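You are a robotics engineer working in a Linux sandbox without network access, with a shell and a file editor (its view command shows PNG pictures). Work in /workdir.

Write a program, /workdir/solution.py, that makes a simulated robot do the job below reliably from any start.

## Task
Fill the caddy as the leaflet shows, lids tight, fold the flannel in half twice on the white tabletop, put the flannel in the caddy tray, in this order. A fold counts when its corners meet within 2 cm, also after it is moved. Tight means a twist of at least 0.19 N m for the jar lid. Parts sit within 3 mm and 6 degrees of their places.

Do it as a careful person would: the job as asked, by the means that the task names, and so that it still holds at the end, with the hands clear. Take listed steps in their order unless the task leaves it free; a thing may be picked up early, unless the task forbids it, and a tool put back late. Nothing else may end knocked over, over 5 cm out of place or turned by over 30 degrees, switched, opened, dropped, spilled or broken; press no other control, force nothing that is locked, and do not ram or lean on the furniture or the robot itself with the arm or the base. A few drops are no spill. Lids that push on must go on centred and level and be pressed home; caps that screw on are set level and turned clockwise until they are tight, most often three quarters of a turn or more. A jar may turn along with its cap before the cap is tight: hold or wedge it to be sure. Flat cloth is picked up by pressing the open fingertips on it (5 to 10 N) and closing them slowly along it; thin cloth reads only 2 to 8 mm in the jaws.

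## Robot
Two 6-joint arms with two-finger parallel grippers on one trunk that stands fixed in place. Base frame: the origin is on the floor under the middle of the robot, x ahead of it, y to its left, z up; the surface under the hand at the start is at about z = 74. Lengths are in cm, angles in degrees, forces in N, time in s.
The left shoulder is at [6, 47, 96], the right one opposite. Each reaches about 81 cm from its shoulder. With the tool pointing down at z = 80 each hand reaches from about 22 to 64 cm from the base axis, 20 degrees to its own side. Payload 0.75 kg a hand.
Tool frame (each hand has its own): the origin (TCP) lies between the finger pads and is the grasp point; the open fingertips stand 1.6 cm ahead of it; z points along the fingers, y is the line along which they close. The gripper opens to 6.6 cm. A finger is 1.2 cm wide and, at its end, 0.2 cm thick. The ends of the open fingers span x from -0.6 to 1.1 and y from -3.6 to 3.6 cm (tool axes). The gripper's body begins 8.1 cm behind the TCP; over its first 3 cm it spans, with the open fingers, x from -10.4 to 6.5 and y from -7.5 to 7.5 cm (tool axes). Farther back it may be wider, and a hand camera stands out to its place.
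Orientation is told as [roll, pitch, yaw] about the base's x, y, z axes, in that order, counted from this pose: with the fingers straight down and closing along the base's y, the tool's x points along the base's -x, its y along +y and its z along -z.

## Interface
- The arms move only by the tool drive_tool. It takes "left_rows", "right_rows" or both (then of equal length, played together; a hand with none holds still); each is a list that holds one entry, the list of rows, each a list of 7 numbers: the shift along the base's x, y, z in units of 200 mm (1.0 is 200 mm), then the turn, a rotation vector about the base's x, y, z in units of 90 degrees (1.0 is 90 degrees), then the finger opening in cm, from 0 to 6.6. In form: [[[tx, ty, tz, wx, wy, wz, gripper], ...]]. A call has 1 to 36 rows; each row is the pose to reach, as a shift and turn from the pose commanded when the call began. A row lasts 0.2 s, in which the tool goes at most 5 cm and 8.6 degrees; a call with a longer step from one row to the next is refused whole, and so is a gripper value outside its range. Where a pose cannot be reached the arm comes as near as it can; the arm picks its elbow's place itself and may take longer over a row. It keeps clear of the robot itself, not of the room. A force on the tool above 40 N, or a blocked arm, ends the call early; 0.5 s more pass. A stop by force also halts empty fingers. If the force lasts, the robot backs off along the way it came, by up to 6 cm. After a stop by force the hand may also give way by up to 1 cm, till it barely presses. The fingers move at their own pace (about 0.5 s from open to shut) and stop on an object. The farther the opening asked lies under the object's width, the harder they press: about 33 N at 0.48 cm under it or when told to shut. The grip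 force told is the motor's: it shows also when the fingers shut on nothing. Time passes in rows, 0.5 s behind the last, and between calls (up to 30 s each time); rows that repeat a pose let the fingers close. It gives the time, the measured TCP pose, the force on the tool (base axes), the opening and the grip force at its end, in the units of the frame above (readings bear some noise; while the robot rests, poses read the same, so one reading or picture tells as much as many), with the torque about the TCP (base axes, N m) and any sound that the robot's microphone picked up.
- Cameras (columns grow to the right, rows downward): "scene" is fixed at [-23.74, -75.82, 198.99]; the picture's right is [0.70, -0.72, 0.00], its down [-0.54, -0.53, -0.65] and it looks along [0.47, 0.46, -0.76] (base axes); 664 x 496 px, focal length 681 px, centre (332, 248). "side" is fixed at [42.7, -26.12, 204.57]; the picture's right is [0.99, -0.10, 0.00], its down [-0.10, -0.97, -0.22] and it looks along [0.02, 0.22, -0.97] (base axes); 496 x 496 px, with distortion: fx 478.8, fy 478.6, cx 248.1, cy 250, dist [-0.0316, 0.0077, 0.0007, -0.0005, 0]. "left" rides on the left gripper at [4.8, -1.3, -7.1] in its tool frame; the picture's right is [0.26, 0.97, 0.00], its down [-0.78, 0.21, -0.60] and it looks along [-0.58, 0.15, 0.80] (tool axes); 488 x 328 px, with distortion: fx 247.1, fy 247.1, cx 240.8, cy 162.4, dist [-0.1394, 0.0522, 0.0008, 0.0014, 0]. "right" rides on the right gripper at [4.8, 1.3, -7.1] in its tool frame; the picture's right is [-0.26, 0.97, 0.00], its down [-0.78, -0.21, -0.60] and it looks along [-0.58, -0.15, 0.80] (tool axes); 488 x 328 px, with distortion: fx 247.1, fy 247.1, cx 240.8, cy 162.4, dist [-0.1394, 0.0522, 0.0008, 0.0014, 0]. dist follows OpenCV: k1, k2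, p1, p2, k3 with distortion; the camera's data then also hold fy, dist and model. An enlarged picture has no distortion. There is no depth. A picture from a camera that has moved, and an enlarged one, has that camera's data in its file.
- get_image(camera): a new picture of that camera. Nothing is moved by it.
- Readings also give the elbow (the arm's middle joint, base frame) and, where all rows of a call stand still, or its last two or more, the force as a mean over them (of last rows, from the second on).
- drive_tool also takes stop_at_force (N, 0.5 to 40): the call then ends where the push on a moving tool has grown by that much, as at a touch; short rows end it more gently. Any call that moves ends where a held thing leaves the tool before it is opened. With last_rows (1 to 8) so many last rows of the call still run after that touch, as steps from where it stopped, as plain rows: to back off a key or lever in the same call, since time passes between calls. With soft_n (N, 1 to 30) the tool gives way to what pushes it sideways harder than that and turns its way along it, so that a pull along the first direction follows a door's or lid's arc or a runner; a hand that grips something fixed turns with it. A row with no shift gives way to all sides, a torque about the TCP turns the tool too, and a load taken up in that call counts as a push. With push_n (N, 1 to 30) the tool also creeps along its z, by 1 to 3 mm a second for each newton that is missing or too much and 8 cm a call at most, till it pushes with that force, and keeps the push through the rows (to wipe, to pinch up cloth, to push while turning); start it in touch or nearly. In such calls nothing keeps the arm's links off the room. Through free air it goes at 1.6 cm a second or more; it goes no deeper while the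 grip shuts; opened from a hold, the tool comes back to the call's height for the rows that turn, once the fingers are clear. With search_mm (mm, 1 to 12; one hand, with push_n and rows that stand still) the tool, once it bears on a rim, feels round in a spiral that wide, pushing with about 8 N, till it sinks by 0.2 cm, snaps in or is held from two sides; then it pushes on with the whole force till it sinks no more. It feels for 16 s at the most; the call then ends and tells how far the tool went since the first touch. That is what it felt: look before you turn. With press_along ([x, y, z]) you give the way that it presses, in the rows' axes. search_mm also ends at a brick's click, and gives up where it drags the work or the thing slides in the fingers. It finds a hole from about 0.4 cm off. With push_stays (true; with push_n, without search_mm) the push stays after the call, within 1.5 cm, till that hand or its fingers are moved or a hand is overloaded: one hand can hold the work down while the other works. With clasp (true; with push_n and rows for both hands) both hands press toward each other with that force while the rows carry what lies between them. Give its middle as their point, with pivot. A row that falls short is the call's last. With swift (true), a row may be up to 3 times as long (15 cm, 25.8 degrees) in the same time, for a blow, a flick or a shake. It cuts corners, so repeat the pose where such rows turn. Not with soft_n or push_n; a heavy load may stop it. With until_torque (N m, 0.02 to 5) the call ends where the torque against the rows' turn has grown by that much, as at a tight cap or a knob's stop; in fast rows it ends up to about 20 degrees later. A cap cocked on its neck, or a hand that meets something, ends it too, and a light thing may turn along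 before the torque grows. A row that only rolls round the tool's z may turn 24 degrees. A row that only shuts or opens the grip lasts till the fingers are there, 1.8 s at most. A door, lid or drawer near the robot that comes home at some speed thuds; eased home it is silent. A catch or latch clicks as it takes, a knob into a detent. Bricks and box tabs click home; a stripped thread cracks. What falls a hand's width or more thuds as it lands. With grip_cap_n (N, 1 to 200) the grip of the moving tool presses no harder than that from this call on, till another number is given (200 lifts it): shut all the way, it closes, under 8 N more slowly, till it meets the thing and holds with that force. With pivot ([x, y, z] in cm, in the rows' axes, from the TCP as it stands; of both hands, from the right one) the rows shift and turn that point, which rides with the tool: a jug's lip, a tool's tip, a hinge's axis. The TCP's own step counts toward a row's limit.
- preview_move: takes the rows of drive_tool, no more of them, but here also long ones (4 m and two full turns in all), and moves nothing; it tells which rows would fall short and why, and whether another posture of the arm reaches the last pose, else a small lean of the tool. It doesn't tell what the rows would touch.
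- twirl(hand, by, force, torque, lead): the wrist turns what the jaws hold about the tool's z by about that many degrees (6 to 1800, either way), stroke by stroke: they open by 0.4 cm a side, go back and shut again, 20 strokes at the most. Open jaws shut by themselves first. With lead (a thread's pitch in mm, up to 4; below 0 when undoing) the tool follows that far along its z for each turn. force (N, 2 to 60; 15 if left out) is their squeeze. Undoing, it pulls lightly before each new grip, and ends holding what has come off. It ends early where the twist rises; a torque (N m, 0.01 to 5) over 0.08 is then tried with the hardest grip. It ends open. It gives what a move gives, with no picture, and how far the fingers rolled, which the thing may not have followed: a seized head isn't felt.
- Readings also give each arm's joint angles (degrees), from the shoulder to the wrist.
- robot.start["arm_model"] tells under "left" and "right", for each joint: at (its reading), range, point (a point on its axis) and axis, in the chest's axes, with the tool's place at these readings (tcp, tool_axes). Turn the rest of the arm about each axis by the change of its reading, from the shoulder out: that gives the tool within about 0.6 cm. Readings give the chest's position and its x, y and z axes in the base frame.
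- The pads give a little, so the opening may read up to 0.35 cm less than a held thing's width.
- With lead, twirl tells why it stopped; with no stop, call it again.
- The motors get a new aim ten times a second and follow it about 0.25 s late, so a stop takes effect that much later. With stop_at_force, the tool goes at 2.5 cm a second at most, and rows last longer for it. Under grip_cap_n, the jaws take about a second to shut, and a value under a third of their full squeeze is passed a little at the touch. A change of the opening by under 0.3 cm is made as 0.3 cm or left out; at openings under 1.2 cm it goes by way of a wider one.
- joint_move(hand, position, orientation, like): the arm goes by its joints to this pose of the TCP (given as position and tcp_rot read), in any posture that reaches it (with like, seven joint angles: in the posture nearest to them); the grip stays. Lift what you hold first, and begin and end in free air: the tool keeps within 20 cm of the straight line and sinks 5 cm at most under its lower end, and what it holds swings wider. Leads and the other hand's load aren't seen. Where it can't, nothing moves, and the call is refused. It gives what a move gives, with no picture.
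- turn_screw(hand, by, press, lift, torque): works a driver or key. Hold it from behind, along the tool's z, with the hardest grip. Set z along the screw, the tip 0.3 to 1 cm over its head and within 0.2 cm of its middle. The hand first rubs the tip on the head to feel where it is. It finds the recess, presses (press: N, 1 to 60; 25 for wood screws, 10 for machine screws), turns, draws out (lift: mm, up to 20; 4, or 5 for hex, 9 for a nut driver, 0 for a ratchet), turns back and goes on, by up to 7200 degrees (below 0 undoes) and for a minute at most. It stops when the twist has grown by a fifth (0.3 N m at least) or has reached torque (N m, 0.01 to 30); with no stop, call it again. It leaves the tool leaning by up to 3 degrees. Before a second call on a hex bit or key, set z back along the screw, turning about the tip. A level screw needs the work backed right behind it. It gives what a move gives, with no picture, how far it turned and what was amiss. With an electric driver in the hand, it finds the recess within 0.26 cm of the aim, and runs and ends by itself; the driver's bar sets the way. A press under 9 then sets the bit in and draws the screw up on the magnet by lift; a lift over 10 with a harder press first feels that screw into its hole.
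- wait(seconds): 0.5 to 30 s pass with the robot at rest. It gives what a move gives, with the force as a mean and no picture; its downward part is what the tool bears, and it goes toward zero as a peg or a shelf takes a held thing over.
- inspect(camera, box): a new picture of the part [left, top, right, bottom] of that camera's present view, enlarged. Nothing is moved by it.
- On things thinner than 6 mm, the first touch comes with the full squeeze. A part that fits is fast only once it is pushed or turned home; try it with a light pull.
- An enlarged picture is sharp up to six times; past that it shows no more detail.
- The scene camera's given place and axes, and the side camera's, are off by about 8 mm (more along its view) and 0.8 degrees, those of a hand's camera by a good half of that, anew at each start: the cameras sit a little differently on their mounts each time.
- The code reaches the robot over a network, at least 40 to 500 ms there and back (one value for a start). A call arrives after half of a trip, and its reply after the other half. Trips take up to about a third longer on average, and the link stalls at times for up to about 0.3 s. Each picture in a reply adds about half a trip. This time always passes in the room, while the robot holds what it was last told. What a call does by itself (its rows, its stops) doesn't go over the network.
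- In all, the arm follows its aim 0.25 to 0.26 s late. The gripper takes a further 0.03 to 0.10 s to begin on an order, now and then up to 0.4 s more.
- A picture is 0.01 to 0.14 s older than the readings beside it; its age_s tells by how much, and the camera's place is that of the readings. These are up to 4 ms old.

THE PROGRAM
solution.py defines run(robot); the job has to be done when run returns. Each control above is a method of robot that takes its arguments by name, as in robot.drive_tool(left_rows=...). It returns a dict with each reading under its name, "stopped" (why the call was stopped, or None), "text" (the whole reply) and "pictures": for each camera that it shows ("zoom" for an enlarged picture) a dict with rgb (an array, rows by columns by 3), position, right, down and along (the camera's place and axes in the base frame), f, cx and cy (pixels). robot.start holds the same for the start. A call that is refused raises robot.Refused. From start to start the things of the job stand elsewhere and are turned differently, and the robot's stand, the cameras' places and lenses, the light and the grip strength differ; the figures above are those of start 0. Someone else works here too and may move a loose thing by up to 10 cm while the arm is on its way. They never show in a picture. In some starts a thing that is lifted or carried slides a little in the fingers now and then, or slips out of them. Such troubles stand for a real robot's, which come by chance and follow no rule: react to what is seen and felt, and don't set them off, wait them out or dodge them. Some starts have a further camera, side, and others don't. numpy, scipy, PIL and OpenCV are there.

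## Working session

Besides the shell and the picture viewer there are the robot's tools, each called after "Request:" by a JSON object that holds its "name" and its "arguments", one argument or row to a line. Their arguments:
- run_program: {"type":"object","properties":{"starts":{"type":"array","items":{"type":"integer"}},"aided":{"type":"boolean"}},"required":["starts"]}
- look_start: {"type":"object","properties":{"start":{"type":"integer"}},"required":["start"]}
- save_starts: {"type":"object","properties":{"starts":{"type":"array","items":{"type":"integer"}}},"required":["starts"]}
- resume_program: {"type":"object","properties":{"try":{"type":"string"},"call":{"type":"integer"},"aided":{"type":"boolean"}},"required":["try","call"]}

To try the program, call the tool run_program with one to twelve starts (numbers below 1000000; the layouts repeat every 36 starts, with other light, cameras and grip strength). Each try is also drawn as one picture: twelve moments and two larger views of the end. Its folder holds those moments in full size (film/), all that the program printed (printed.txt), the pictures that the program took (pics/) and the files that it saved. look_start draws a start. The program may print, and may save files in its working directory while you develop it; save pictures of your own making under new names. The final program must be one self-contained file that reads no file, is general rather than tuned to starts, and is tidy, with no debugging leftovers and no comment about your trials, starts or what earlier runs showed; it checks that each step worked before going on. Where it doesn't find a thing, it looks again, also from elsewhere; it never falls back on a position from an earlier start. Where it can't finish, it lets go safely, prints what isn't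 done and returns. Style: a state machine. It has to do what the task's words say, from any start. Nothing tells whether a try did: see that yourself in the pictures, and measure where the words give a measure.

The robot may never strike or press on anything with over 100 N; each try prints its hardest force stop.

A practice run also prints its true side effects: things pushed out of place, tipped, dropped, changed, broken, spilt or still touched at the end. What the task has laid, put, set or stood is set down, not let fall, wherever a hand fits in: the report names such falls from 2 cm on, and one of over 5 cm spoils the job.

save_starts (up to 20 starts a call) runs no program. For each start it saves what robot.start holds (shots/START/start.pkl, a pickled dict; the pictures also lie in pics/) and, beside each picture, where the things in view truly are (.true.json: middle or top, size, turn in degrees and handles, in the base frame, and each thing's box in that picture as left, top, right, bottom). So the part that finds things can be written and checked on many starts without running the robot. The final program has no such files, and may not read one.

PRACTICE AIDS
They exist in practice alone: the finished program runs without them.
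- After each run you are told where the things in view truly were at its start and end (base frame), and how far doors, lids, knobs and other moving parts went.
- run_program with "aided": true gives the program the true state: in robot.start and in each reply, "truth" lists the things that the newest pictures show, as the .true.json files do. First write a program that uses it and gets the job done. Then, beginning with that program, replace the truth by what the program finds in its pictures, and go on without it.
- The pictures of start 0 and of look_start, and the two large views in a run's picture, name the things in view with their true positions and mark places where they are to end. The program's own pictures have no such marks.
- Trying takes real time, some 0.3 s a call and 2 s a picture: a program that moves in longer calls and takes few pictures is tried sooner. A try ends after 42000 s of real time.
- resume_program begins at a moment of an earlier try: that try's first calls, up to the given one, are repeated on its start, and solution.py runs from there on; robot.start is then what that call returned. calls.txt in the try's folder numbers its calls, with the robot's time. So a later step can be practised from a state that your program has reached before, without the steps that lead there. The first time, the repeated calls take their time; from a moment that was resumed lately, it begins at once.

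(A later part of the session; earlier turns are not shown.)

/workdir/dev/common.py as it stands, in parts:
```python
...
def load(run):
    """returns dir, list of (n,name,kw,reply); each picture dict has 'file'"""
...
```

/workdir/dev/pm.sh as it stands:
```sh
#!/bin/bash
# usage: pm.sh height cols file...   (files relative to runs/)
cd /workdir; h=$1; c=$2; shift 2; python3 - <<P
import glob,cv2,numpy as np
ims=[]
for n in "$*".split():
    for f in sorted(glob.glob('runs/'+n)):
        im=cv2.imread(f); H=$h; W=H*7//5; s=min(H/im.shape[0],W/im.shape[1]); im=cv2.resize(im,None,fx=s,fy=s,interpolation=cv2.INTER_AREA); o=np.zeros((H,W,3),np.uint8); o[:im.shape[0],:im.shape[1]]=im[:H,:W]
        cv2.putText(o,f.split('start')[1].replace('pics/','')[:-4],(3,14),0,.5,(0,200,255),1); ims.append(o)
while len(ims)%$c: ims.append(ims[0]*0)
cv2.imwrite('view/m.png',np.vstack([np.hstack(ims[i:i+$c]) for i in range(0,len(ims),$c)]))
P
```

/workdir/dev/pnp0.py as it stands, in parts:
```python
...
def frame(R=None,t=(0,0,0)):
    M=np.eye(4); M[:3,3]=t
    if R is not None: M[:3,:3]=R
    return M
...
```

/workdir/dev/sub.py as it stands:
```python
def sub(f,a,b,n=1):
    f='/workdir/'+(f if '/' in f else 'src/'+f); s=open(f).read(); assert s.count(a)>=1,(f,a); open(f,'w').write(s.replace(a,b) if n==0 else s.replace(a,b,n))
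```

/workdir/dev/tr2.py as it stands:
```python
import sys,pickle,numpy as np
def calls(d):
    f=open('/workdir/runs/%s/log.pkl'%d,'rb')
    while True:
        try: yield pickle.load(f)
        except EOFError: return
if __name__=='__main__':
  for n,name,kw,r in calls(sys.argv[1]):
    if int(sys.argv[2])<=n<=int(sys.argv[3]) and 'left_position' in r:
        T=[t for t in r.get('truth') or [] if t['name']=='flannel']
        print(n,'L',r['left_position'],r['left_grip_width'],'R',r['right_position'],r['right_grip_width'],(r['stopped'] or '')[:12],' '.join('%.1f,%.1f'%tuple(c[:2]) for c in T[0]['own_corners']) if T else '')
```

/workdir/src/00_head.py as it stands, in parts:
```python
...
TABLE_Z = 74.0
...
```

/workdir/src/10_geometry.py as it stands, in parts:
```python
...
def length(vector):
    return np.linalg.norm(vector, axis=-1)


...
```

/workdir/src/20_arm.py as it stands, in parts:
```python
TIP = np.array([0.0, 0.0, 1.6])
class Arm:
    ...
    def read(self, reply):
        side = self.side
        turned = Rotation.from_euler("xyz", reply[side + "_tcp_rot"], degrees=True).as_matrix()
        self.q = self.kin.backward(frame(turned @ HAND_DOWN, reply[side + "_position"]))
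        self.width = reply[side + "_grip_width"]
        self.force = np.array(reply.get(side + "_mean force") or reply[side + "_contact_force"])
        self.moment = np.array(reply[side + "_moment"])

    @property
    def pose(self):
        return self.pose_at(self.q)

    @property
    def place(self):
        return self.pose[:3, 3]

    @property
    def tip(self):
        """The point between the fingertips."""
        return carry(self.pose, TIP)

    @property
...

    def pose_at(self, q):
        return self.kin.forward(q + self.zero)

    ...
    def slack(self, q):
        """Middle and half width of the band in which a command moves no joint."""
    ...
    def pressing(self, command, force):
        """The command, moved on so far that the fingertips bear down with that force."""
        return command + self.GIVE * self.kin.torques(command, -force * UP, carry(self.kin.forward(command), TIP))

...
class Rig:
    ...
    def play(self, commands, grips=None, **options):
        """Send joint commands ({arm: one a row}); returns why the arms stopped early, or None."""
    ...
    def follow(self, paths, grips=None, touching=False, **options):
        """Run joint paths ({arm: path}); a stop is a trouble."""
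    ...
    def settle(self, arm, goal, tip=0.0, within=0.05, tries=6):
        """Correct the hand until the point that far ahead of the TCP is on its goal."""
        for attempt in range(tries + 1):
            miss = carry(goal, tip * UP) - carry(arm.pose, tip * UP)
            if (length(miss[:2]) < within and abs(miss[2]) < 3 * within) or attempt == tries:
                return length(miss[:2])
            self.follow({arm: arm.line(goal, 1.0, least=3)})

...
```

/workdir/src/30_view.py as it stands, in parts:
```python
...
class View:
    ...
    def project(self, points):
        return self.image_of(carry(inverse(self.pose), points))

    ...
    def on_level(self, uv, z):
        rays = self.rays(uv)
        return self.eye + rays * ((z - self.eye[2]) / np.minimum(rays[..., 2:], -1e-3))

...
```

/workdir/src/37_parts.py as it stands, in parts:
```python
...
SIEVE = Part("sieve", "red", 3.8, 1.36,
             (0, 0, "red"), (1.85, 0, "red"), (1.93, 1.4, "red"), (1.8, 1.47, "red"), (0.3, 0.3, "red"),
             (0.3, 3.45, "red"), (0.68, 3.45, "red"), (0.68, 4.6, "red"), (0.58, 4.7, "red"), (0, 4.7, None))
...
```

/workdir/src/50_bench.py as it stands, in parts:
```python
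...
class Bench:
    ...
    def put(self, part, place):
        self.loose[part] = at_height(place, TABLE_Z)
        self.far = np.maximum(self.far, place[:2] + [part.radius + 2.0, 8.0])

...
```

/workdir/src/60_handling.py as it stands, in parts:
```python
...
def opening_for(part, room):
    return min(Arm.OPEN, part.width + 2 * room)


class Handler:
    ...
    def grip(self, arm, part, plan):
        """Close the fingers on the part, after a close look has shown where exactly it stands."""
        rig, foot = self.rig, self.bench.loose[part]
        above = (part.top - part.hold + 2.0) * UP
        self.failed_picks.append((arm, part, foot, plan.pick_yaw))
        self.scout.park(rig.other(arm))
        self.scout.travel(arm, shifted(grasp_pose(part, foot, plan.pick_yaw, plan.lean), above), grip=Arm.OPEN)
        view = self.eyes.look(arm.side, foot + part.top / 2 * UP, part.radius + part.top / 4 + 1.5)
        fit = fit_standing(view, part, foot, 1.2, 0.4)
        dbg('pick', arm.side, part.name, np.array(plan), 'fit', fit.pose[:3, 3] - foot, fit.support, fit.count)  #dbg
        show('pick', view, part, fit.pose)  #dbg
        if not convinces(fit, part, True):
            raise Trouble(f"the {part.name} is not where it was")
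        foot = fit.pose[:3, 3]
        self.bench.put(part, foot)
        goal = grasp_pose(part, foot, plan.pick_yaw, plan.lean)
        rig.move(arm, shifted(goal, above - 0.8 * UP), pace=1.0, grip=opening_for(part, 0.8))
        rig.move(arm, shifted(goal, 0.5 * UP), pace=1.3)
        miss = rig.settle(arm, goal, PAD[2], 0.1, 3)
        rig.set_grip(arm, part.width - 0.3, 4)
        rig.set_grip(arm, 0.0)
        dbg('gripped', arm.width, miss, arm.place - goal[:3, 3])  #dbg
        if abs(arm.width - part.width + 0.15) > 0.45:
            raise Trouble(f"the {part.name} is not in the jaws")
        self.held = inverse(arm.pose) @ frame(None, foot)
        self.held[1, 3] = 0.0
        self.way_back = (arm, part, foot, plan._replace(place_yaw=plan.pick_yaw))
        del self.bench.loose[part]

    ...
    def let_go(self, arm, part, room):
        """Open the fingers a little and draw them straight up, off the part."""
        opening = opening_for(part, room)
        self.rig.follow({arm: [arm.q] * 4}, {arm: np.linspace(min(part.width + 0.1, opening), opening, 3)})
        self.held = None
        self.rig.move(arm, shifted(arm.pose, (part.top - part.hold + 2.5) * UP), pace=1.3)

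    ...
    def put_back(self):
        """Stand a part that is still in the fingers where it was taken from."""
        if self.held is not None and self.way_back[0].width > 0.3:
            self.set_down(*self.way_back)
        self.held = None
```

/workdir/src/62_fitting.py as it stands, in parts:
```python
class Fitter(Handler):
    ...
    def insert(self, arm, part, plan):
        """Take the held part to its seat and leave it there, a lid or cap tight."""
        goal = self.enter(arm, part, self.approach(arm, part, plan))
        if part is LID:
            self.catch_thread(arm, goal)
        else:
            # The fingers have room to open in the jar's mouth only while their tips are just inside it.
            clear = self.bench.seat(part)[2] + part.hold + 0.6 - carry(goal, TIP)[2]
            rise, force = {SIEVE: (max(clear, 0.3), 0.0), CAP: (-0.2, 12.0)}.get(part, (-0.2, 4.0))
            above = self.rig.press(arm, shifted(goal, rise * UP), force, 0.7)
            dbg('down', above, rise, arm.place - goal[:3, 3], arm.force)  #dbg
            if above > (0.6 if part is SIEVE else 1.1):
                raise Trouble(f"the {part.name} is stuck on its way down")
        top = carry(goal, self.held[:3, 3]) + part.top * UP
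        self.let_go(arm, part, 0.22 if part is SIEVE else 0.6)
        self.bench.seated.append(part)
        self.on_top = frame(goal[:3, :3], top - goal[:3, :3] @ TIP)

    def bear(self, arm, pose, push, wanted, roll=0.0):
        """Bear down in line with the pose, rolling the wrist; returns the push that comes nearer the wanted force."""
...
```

```bash
cd /workdir && python3 - <<'P'
import sys; sys.path.insert(0,'dev')
from sub import sub
sub('60_handling.py','''        """Open the fingers a little and draw them straight up, off the part."""
        opening = opening_for(part, room)
        self.rig.follow({arm: [arm.q] * 4}, {arm: np.linspace(min(part.width + 0.1, opening), opening, 3)})
        self.held = None
''','''        """Ease the force off, open the fingers a little and draw them straight up, off the part."""
        opening = opening_for(part, room)
        self.rig.play({arm: np.linspace(arm.q + arm.lag, arm.at_ease, 4)[1:]})
        self.held = None
        for _ in range(3):
            if not self.rig.play({arm: [arm.at_ease] * 4}, {arm: np.linspace(min(arm.width + 0.3, opening), opening, 3)}):
                break
''')
sub('20_arm.py','''    def pose_at(self, q):''','''    @property
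    def at_ease(self):
        """The command that keeps the arm where it is without pressing."""
        return self.q + self.slack(self.q)[0]

    def pose_at(self, q):''')
sub('60_handling.py','''        if self.held is not None and self.way_back[0].width > 0.3:''','''        if self.held is not None and self.way_back[0].width > max(self.way_back[0].grip, 0.3):''')
sub('62_fitting.py','''        self.let_go(arm, part, 0.22 if part is SIEVE else 0.6)
        self.bench.seated.append(part)
        self.on_top = frame(goal[:3, :3], top - goal[:3, :3] @ TIP)
''','''        self.bench.seated.append(part)
        self.on_top = frame(goal[:3, :3], top - goal[:3, :3] @ TIP)
        self.let_go(arm, part, 0.22 if part is SIEVE else 0.6)
''')
sub('60_handling.py','''        foot = fit.pose[:3, 3]
        self.bench.put(part, foot)''','''        foot = view.on_level(view.project(fit.pose[:3, 3]), max(fit.pose[2, 3], TABLE_Z - 0.25))
        self.bench.put(part, foot)''')
sub('20_arm.py','''            if (length(miss[:2]) < within and abs(miss[2]) < 3 * within) or attempt == tries:''','''            if (length(miss[:2]) < within and abs(miss[2]) < 3 * within) or arm.force[2] > 18 or attempt == tries:''')
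P
cat src/30_view.py | sed -n 1,110p; python3 - <<'P'
import json,glob,numpy as np
for n in range(36):
    T={}
    for f in glob.glob('/workdir/shots/%d/pics/*.true.json'%n):
        d=json.load(open(f)); d=d if isinstance(d,list) else d.get('things',d)
        for t in d: T[t['name']]=t
    if n==0: print(list(T)); print([T[k] for k in T if 'leaf' in k])
    L=[k for k in T if 'leaf' in k]
    print(n,T.get('tabletop',T.get('white tabletop',{})).get('centre'),[(T[k]['centre'],T[k].get('yaw')) for k in L],T['caddy']['centre'][:2] if 'caddy' in T else None)
P
```

```text
# ---------------------------------------------------------------- pictures

# Ranges of log(red/green), log(blue/green) and brightness, with the tabletop as white.
ANY = (-9.0, 9.0)
MATERIALS = {
    "walnut": ((0.14, 0.65), (-0.60, -0.04), (0.08, 0.58)),
    "light": ((-0.15, 0.17), (-0.35, 0.15), (0.26, 9.0)),
    "felt": ((-0.15, 0.13), (-0.35, 0.15), ANY),
    "table": ((-0.14, 0.14), (-0.18, 0.16), (0.36, 9.0)),
    "white": ((-0.12, 0.12), (-0.12, 0.14), (0.50, 9.0)),
    "grey": ((-0.14, 0.14), (-0.16, 0.16), (0.18, 0.95)),
    "shade": ((-0.14, 0.14), (-0.16, 0.16), (0.20, 9.0)),
    "black": ((-0.30, 0.25), (-0.30, 0.35), (-9.0, 0.27)),
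    "slate": ((-0.25, 0.13), (-0.12, 0.28), (-9.0, 0.40)),
    "teal": ((-9.0, -0.13), (-0.22, 0.30), ANY),
    "deep teal": ((-9.0, -0.40), (-0.22, 0.30), ANY),
    "blue": ((-9.0, 0.06), (0.12, 9.0), ANY),
    "deep blue": ((-9.0, -0.18), (0.38, 9.0), ANY),
    "red": ((0.55, 9.0), (-0.30, 0.25), ANY),
    "yellow": ((-0.05, 0.42), (-9.0, -0.27), (0.33, 9.0)),
    "deep yellow": ((-0.05, 0.55), (-9.0, -0.80), (0.25, 9.0)),
    "beech": ((0.10, 0.40), (-0.78, -0.24), (0.42, 9.0)),
    "purple": ((0.14, 0.80), (0.22, 1.10), ANY),
}


def given_pose(picture):
    u, _, v = np.linalg.svd(np.stack([picture["right"], picture["down"], picture["along"]], 1))
    return frame(u @ v, picture["position"])


def sample(image, uv):
    """Bilinear lookup at pixel coordinates of any shape; zero outside the picture."""
    flat = np.asarray(uv, np.float32).reshape(-1, 2)
    grid = np.resize(flat, (len(flat) // 1024 + 1, 1024, 2)) if len(flat) else np.zeros((1, 1, 2), np.float32)
    values = cv2.remap(image, grid[..., 0], grid[..., 1], cv2.INTER_LINEAR)
    return values.reshape(-1, *image.shape[2:])[:len(flat)].reshape(uv.shape[:-1] + image.shape[2:])


def white_of(rgb):
    """The colour of the tabletop: the common colour among the bright, unclipped pixels."""
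    pixels = cv2.GaussianBlur(rgb.astype(np.float32), (0, 0), 1.5)[::3, ::3].reshape(-1, 3)
    pixels = pixels[(pixels.max(1) < 245) & (pixels.min(1) > 10)]
    pixels = pixels[pixels.min(1) >= np.percentile(pixels.min(1), 88)]
    blueness = pixels[:, 2] / pixels[:, 0]
    return np.median((pixels / pixels[:, 1:2])[blueness >= np.percentile(blueness, 40)], axis=0)


def white_level(image):
    """How bright the tabletop is in a picture, or would be in one that the flannel fills."""
    red, green, blue = image[::3, ::3].reshape(-1, 3).T
    purple = (blue > 1.25 * green) & (red > 1.15 * green)
    by_flannel = np.percentile(green[purple], 80) / 0.48 if purple.mean() > 0.4 else 0.0
    return float(max(np.percentile(green, 92), by_flannel, 100.0))


class View:
    """A white-balanced picture with its camera's lens and pose."""

    def __init__(self, picture, pose, white):
        self.pose = pose
        self.focal = np.array([picture["f"], picture.get("fy", picture["f"])])
        self.centre = np.array([picture["cx"], picture["cy"]]) - 0.5
        self.dist = np.array(picture.get("dist", np.zeros(5)), float)
        image = cv2.GaussianBlur(picture["rgb"].astype(np.float32), (0, 0), 0.7) / white.astype(np.float32)
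        self.image = image / white_level(image)
        self.size = np.array(image.shape[1::-1])
        logs = np.log(cv2.GaussianBlur(self.image, (0, 0), 0.7) + 0.03)
        self.features = (logs[..., 0] - logs[..., 1], logs[..., 2] - logs[..., 1], self.image[..., 1])
        self.clear = np.ones(image.shape[:2], np.float32)
        self.maps = {}

    @property
    def eye(self):
        return self.pose[:3, 3]

    def material(self, name):
        """For each pixel, how well (0 to 1) its colour fits the material."""
        if name not in self.maps:
            fit = np.ones_like(self.clear)
            for feature, (low, high) in zip(self.features, MATERIALS[name]):
                fit *= np.clip(np.minimum(feature - low, high - feature) / 0.08 + 0.5, 0, 1)
            if name == "shade":
                fit *= np.clip(self.dimness() / 0.1 - 1.0, 0, 1)
            self.maps[name] = fit
        return self.maps[name]

    def dimness(self):
        """By what share each pixel is darker than the tabletop around it."""
        span = int(np.clip(7.0 * self.focal[0] / max(self.eye[2] - TABLE_Z, 5.0), 15, 250))
        green = self.image[..., 1]
        return 1 - green / (cv2.morphologyEx(green, cv2.MORPH_CLOSE, np.ones((span, span), np.uint8)) + 1e-3)

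    def image_of(self, local):
        """Pixel coordinates of points given in the camera's own frame."""
        flat = local[..., :2] / np.maximum(local[..., 2:], 0.3)
        if self.dist.any():
            k1, k2, p1, p2, _ = self.dist
            x, y = flat[..., 0], flat[..., 1]
            r2 = np.minimum(x * x + y * y, 2.5)
            radial = 1 + r2 * (k1 + r2 * k2)
            flat = np.stack([x * radial + 2 * p1 * x * y + p2 * (r2 + 2 * x * x),
                             y * radial + p1 * (r2 + 2 * y * y) + 2 * p2 * x * y], -1)
        return flat * self.focal + self.centre

    def project(self, points):
        return self.image_of(carry(inverse(self.pose), points))

    def rays(self, uv):
        """Unit directions, in the base frame, through pixels."""
['caddy', 'soaking jar', 'ring sieve', 'silver wash bottle', 'eye loupe', 'ring brush', 'jar lid', 'bottle cap', 'flannel', 'white tabletop', 'caddy tray', 'leaflet']
[{'name': 'leaflet', 'centre': [75.6, -12.2, 87.3], 'size': [42.0, 19.3, 26.5], 'yaw': -93.0, 'tilt': 0, 'foot_top_z': [74.0, 100.5], 'box': [-11, 136, 145, 334]}]
0 None [([75.6, -12.2, 87.3], -93.0)] [44.4, -29.0]
1 None [] [43.7, -30.3]
2 None [] [49.0, -27.3]
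3 None [] [41.8, -29.3]
4 None [] [45.1, -30.3]
5 None [([71.5, -2.9, 87.3], -89.0)] [42.6, -23.0]
6 None [] [42.5, -29.1]
7 None [] [45.3, -28.9]
8 None [] [41.1, -26.3]
9 None [] [43.2, -30.4]
10 None [] [38.7, -30.5]
11 None [] [45.2, -30.5]
12 None [] [37.1, -28.0]
13 None [] [45.5, -25.8]
14 None [([71.5, 4.2, 87.3], -88.0)] [39.5, -23.8]
15 None [] [40.8, -27.4]
16 None [] [51.3, -32.4]
17 None [([76.9, -2.3, 87.3], -93.0)] [46.0, -31.0]
18 None [] [44.5, -30.5]
19 None [] [42.9, -26.8]
20 None [([72.2, -1.6, 87.3], -88.0)] [38.1, -32.7]
21 None [] [39.7, -29.6]
22 None [] [39.9, -27.0]
23 None [] [40.3, -25.1]
24 None [([72.6, -6.8, 87.3], -92.0)] [41.0, -18.3]
25 None [] [42.2, -31.5]
26 None [] [47.1, -30.4]
27 None [] [35.3, -31.3]
28 None [] [46.0, -28.0]
29 None [] [38.9, -25.7]
30 None [] [48.0, -29.3]
31 None [([76.0, -8.9, 87.3], -91.0)] [42.1, -25.6]
32 None [([76.5, -11.2, 87.3], -94.0)] [39.3, -28.4]
33 None [] [46.9, -31.0]
34 None [] [38.4, -29.9]
35 None [([75.0, -19.2, 87.3], -90.0)] [43.5, -24.6]
```

```bash
cd /workdir && sed -n 110,135p src/30_view.py; python3 - <<'P'
import json,glob,numpy as np,pickle
for n in range(36):
    T={}
    for f in glob.glob('/workdir/shots/%d/pics/*.true.json'%n):
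        d=json.load(open(f)); d=d if isinstance(d,list) else d.get('things',d)
        for t in d: T[t['name']]=t
    if n==0: print(T['white tabletop'])
    w=T.get('white tabletop',{}); print(n,w.get('top') or w.get('centre'),end='; ')
print()
for s in (3605,3620,3625):
    f=open('/workdir/runs/141_start%d/log.pkl'%s,'rb'); seen=[]
    try:
        while True:
            k,name,kw,e=pickle.load(f)
            for t in e.get('truth') or []:
                if t['name']=='leaflet' and (not seen or seen[-1][1]!=t['centre']): seen.append((k,t['centre'],t['yaw']))
    except EOFError: pass
    print(s,seen)
P
ls runs/141_start3605/*.jpg | tail -22 | xargs -n1 basename | tr '\n' ' '; ls runs/141_start3605 | grep -v -E "jpg|pk$"
```

```text
        """Unit directions, in the base frame, through pixels."""
        flat = ((np.asarray(uv, float) - self.centre) / self.focal).reshape(-1, 1, 2)
        if self.dist.any() and len(flat):
            flat = cv2.undistortPoints(flat, np.eye(3), self.dist)
        flat = flat.reshape(*np.shape(uv)[:-1], 2)
        return unit(np.concatenate([flat, np.ones_like(flat[..., :1])], -1) @ self.pose[:3, :3].T)

    def on_level(self, uv, z):
        rays = self.rays(uv)
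        return self.eye + rays * ((z - self.eye[2]) / np.minimum(rays[..., 2:], -1e-3))

    def hide(self, points, margin=2):
        """Rule out the pixels covered by the convex hull of the points."""
        local = carry(inverse(self.pose), points)
        local = local[local[:, 2] > 0.5]
        if len(local) > 2:
            corners = local[cv2.convexHull((local[:, :2] / local[:, 2:]).astype(np.float32), returnPoints=False)[:, 0]]
            border = np.linspace(corners, np.roll(corners, -1, axis=0), 8, axis=1).reshape(-1, 3)
            outline = np.round(np.clip(self.image_of(border), -3000, 3000)).astype(np.int32)
            cv2.fillPoly(self.clear, [outline], 0)
            cv2.polylines(self.clear, [outline], True, 0, 2 * margin)


# Points on a model's edges, the way each edge runs and faces, and the materials on its two sides.
Edges = namedtuple("Edges", "points along outward inner outer")
Matches = namedtuple("Matches", "view points targets normals expected")
{'name': 'white tabletop', 'top': [56.2, 7.5, 74.0], 'size': [113.0, 66.0], 'yaw': -90.0}
0 [56.2, 7.5, 74.0]; 1 [56.2, 7.5, 74.0]; 2 [56.2, 7.5, 74.0]; 3 [56.2, 7.5, 74.0]; 4 [56.2, 7.5, 74.0]; 5 [51.2, 12.5, 74.0]; 6 [56.2, 7.5, 74.0]; 7 [56.2, 7.5, 74.0]; 8 [56.2, 7.5, 74.0]; 9 [56.2, 7.5, 74.0]; 10 [56.2, 7.5, 74.0]; 11 [56.2, 7.5, 74.0]; 12 [56.2, 7.5, 74.0]; 13 [56.2, 7.5, 74.0]; 14 [51.2, 12.5, 74.0]; 15 [56.2, 7.5, 74.0]; 16 [56.2, 7.5, 74.0]; 17 [56.2, 7.5, 74.0]; 18 [56.2, 7.5, 74.0]; 19 [56.2, 7.5, 74.0]; 20 [51.2, 7.5, 74.0]; 21 [56.2, 7.5, 74.0]; 22 [51.2, 12.5, 74.0]; 23 [56.2, 7.5, 74.0]; 24 [51.2, 12.5, 74.0]; 25 [51.2, 7.5, 74.0]; 26 [56.2, 7.5, 74.0]; 27 [51.2, 7.5, 74.0]; 28 [56.2, 7.5, 74.0]; 29 [56.2, 7.5, 74.0]; 30 [56.2, 7.5, 74.0]; 31 [56.2, 7.5, 74.0]; 32 [56.2, 7.5, 74.0]; 33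 [56.2, 7.5, 74.0]; 34 [56.2, 7.5, 74.0]; 35 [56.2, 7.5, 74.0]; 
3605 [(0, [71.5, -2.9, 87.3], -89.0)]
3620 [(0, [72.2, -1.6, 87.3], -88.0)]
3625 [(0, [71.2, -8.6, 87.3], -91.0)]
066_hold_brush.jpg 067_hold_brush.jpg 068_pick_brush.jpg 069_hold_brush.jpg 070_hold_brush.jpg 071_hold_brush.jpg 072_caddy_.jpg 073_done_brush.jpg 074_caddy_.jpg 075_trouble_.jpg 076_trouble_.jpg 077_trouble_.jpg 078_trouble_.jpg 079_trouble_.jpg 080_trouble_.jpg 081_trouble_.jpg 082_trouble_.jpg 083_trouble_.jpg 084_trouble_.jpg 085_trouble_.jpg 086_trouble_.jpg grip.jpg calls.txt
debug.txt
film
film.png
log.pkl
pics
printed.txt
solution.py
```

```bash
cd /workdir && echo '125_* 127_* 141_*' > cache/sources; for s in 3616 3619 3621 3622 3623 3620 3625; do echo == $s; sed -n '/^SEEN/,$p' runs/141_start$s/debug.txt | grep -oE "SLID right.*|SCOOP right.*|^SEEN [0-9]+ [0-9] \[[^]]*\]|TROUBLE [0-9]+ [a-z_]+ [a-z ]*" | tr -s ' ' | tr '\n' '|'; echo; done
```

```text
== 3616
SEEN 418 0 [48.9 4.5 5.2]|SEEN 433 0 [42. 1.4 1.1]|SEEN 452 1 [36.4 1.5 1.4]|SEEN 464 1 [ 49.2 -0.1 -90.9]|SLID right [ 3. 9.6 -6.8] [-0.05 -0.11 -0.08]|SCOOP right 0.09 0.25|SEEN 498 2 [43.6 1.3 11.5]|SLID right [-8.3 -9.4 8.2] [ 0.95 -0.71 0.01]|SCOOP right 0.05 0.29|SEEN 538 2 [ 56.1 -32.4 -95.9]|
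== 3619
SEEN 479 0 [47.4 7.1 9.8]|SEEN 494 0 [40.8 5.1 0.9]|SEEN 513 1 [35.1 4.9 0.4]|SEEN 528 1 [ 48.8 3. -90.2]|SLID right [ 3. 10.5 -7.5] [ 0.05 -0.01 -0.09]|SCOOP right 0.33 0.24|SEEN 562 2 [43.8 5.3 6.7]|SLID right [ -6.4 -12.9 5.1] [ 0.41 -0.23 0.02]|SCOOP right 0.34 0.43|SEEN 600 2 [ 38.6 -24.4 -110.5]|
== 3621
SEEN 433 0 [47.6 4.2 5.1]|SEEN 447 0 [42.2 2.6 1. ]|SEEN 465 1 [36. 2.8 -0.3]|SEEN 480 1 [ 48.2 2.4 -92.5]|SLID right [ 3.5 10.9 -7.6] [ 0. -0.11 0.03]|SCOOP right 0.39 0.24|SEEN 514 2 [44. 3.8 11.2]|SLID right [ -7.6 -10.6 6.3] [ 0.7 -0.55 -0. ]|SCOOP right 0.35 0.42|SEEN 546 2 [ 37.8 -26.1 15.8]|
== 3622
SEEN 470 0 [45.3 9.8 6.9]|SEEN 482 0 [40.3 4.5 0.6]|SEEN 500 1 [34.4 4.5 1. ]|SEEN 515 1 [ 48.5 4. -92.6]|SLID right [ 2.2 10.7 -6.8] [ 0.06 -0.24 -0.04]|SCOOP right -0.16 0.22|SEEN 549 2 [43.5 5.4 9.2]|SLID right [-4.2 -9.2 4.8] [0.08 0.06 0.03]|SCOOP right -0.14 0.64|SEEN 589 2 [ 34.8 -30.1 -77.4]|SEEN 593 2 [ 34.8 -30.2 -76.6]|
== 3623
SEEN 413 0 [47.8 4.3 5.3]|SEEN 425 0 [42.1 5.6 -0.1]|SEEN 445 1 [36.5 5.4 -0.6]|SEEN 460 1 [ 48.8 1. -90.3]|SLID right [ 3.1 10.3 -6.8] [0.09 0.05 0. ]|SCOOP right 0.22 0.26|SEEN 494 2 [43.6 2.7 13.6]|SLID right [-4.9 -9.2 4.7] [ 0.3 -0.06 0.04]|SCOOP right 0.21 0.46|SEEN 527 2 [ 44.4 -24.5 -92.8]|
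== 3620
SEEN 397 0 [44.7 8.4 2.8]|SEEN 411 0 [41.9 1.9 1.5]|SEEN 431 1 [35.5 2.4 0.7]|SEEN 444 1 [ 47.8 -0.1 -90. ]|SLID right [ 2.4 10.4 -7.4] [-0.16 -0.2 -0.13]|SCOOP right 0.51 0.21|SEEN 478 2 [44.7 1.9 16.1]|SLID right [ 4.1 7.4 -1.6] [ 2.44 -0.51 0.02]|TROUBLE 489 stow the fingertip does not slide on the table |SEEN 500 2 [45.9 1.9 13.3]|SLID right [-5.8 -9.9 4.5] [-0.06 -0.05 -0.01]|SCOOP right 0.48 0.72|SEEN 549 2 [ 42.7 -33.2 -71.2]|
== 3625
SEEN 407 0 [43. 4.3 6. ]|SEEN 420 0 [41.8 1.7 2. ]|SEEN 440 1 [36.2 1.7 0.2]|SEEN 455 1 [ 48.9 0.2 -86. ]|SEEN 470 1 [ 49. 0. -88.4]|SLID right [ 3.5 10.6 -7.7] [ 0.07 -0.22 0.06]|SCOOP right 0.29 0.21|SEEN 504 2 [43.6 -0.4 21.5]|SLID right [-7.6 -7.5 7.9] [ 1.55 -0.99 0.02]|TROUBLE 516 stow the fingertip does not slide on the table |SEEN 527 2 [45.6 0.3 17.5]|SLID right [ 3.8 7.4 -2.1] [ 3.46 -0.21 0.02]|TROUBLE 541 stow the fingertip does not slide on the table |SEEN 552 2 [46.5 0.5 13.3]|SLID right [-6.3 -9.3 5.2] [ 0.21 -0.01 0.01]|SCOOP right 0.26 0.35|SEEN 588 2 [ 45.7 -30.9 -68.5]|
```

```bash
cd /workdir && python3 - <<'P'
import sys; sys.path.insert(0,'dev')
from tr2 import calls
for run,ns in (('141_start3620',(488,489)),('141_start3625',(515,516,540,541))):
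    for n,name,kw,r in calls(run):
        if n in ns: print(n,len(kw.get('right_rows',[[]])[0]),r['right_position'],r['right_tcp_rot'],r['right_contact_force'],r['right_joint angles'],(r['stopped'] or '')[:150])
P
ls runs/141_start3625/*trouble*.jpg runs/141_start3620/*trouble*.jpg; dev/pm.sh 300 3 '141_start3625/*trouble_.jpg' '141_start3620/*trouble_.jpg'
```

```text
488 5 [36.85, -0.19, 77.55] [-53.2, -0.9, 101.8] [-11.2, -19.6, 20.4] [70.6, 47.3, 0.0, 91.2, -83.2, 43.2, 35.8] 
489 17 [40.56, 1.5, 77.64] [-52.8, -2.3, 102.0] [4.1, 7.4, -1.6] [66.9, 50.6, 0.0, 83.2, -80.6, 40.3, 29.5] stopped in row 14 (right hand): the force on the tool changed by as much as was asked; the commanded pose now lies on the row's line, as far along as 
515 5 [36.5, -3.45, 77.26] [-52.5, -1.5, 106.2] [-8.8, -12.3, 18.7] [68.4, 42.5, 0.0, 102.8, -95.7, 38.4, 46.2] 
516 17 [40.94, -0.39, 77.33] [-51.8, -2.7, 107.1] [-7.6, -7.5, 7.9] [64.1, 47.2, 0.0, 90.9, -90.1, 33.8, 35.2] 
540 5 [39.02, -2.3, 77.24] [-52.3, -1.9, 103.8] [-7.1, -13.5, 16.1] [66.3, 45.3, 0.0, 96.0, -90.5, 38.0, 40.1] 
541 17 [41.5, -0.26, 77.31] [-52.1, -3.0, 104.9] [3.8, 7.4, -2.1] [64.1, 48.2, 0.0, 88.9, -87.8, 35.3, 34.3] stopped in row 12 (right hand): the force on the tool changed by as much as was asked; the commanded pose now lies on the row's line, as far along as 
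runs/141_start3620/065_trouble_.jpg
runs/141_start3620/066_trouble_.jpg
runs/141_start3620/067_trouble_.jpg
runs/141_start3625/068_trouble_.jpg
runs/141_start3625/069_trouble_.jpg
runs/141_start3625/070_trouble_.jpg
runs/141_start3625/071_trouble_.jpg
runs/141_start3625/072_trouble_.jpg
runs/141_start3625/073_trouble_.jpg
```

View /workdir/view/m.png

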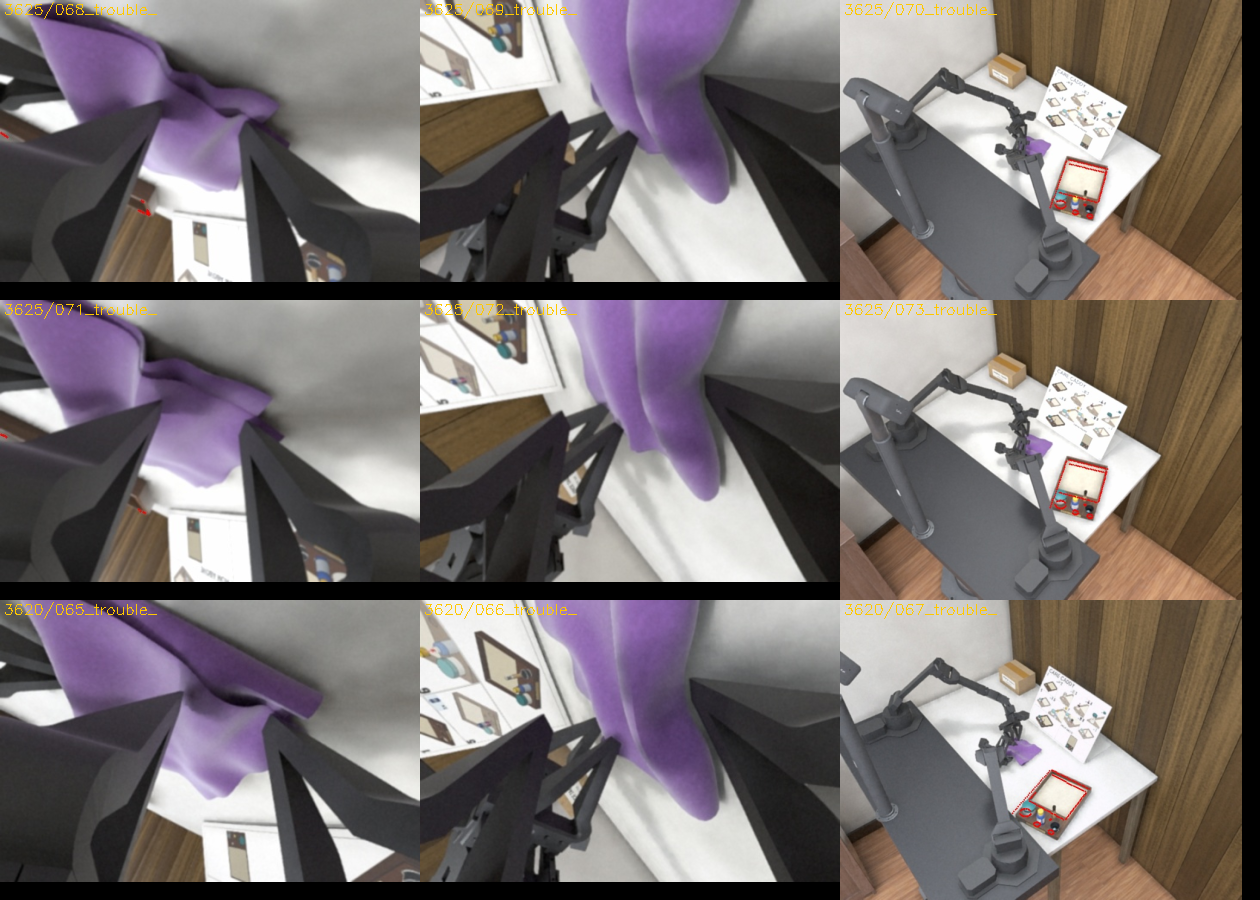

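```bash
cd /workdir && for s in 3616 3619 3621 3622 3623 3620 3625; do echo -n "$s "; tr '\n' ' ' < runs/141_start$s/debug.txt | grep -oE "scoop [^|A-Z]*|hang [^|a-z]*true[^|a-z]*|tray SPREAD[^|A-Z]*" | tr '\n' '|'; echo; done; dev/pm.sh 240 4 '141_start361[69]/scoop.jpg' '141_start362[13]/scoop.jpg' '141_start361[69]/hang.jpg' '141_start362[13]/hang.jpg' '141_start361[69]/tray.jpg' '141_start362[13]/tray.jpg'; grep -l "tray SPREAD" runs/*/debug.txt | wc -l;  for f in $(grep -l "tray SPREAD" runs/1[23]*/debug.txt); do tr '\n' ' ' < $f | grep -oE "end SPREAD [0-9.]+|scoop [0-9.]+|tray SPREAD [0-9.]+" | awk '{printf "%s ",$NF}'; echo -n "| "; done
```

```text
3616 scoop 0.29 pushed -0.2 0.1 0.1 0.0 |hang 10.0 true 9.5 10.2 10.7 10.6|tray SPREAD 1.08 along 7.0 7.1 7.1 6.6 side 7.4 6.9 7.7 7.8 z 1.6 caddy_view 0.98 113 [ 51.72 -32.19 -93.92] [0.04 0.06 0.31] |
3619 scoop 0.41 pushed -0.3 -0.2 0.0 0.0 |hang 10.1 true 9.4 10.1 11.0 11.0|tray SPREAD 1.09 along 6.6 7.0 7.0 6.8 side 7.3 6.8 7.9 7.5 z 1.7 caddy_view 1.0 73 [ 42.94 -26.04  72.1 ] [0.04 0.1  0.39] |
3621 scoop 0.42 pushed -0.3 -0.2 0.3 0.3 |hang 10.1 true 9.1 9.9 11.0 11.0|tray SPREAD 0.94 along 6.5 6.9 7.0 6.9 side 7.5 6.9 7.3 7.2 z 1.7 caddy_view 0.98 80 [ 39.23 -30.33  14.02] [0.06 0.08 0.64] |
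3622 scoop 0.64 pushed -0.4 0.8 1.2 1.3|hang 9.9 true 8.1 9.4 10.1 11.0|tray SPREAD 2.52 along 5.7 7.0 7.4 8.1 side 8.9 8.4 8.9 8.4 z 1.7 caddy_view 0.99 72 [ 39.64 -26.88 109.57] [0.05 0.09 0.44] |
3623 scoop 0.46 pushed 0.1 0.3 0.8 0.7 |hang 10.0 true 9.1 9.7 10.8 10.8|tray SPREAD 0.88 along 6.1 6.3 6.6 6.2 side 7.3 6.8 7.5 7.1 z 1.7 caddy_view 0.93 101 [ 39.74 -25.3  -89.  ] [0.04 0.06 0.34] |
3620 scoop 0.73 pushed 0.2 0.7 1.3 1.8|hang 9.9 true 10.2 11.0 12.2 11.9|tray SPREAD 3.01 along 7.9 8.2 8.9 8.9 side 8.0 7.6 6.1 5.1 z 1.4 caddy_view 0.87 78 [ 37.9  -33.34 -70.89] [0.05 0.07 0.4 ] |
3625 scoop 0.39 pushed -0.5 0.4 -0.6 -0.1 |hang 9.9 true 9.5 10.8 10.2 10.7|tray SPREAD 2.00 along 6.9 7.6 7.0 7.4 side 9.0 8.6 7.1 7.9 z 1.7 caddy_view 0.88 98 [ 41.97 -31.75 -66.52] [0.05 0.09 0.38] |
26
1.14 0.40 1.04 | 1.41 0.60 13.75 | 1.45 0.50 1.71 | 1.64 0.44 1.11 | 1.27 0.38 1.33 | 1.35 0.39 1.24 | 1.41 0.34 1.63 | 2.19 0.35 1.51 | 1.52 0.45 1.53 | 1.58 0.31 1.48 | 1.12 0.32 1.03 | 2.14 0.44 2.45 | 
```

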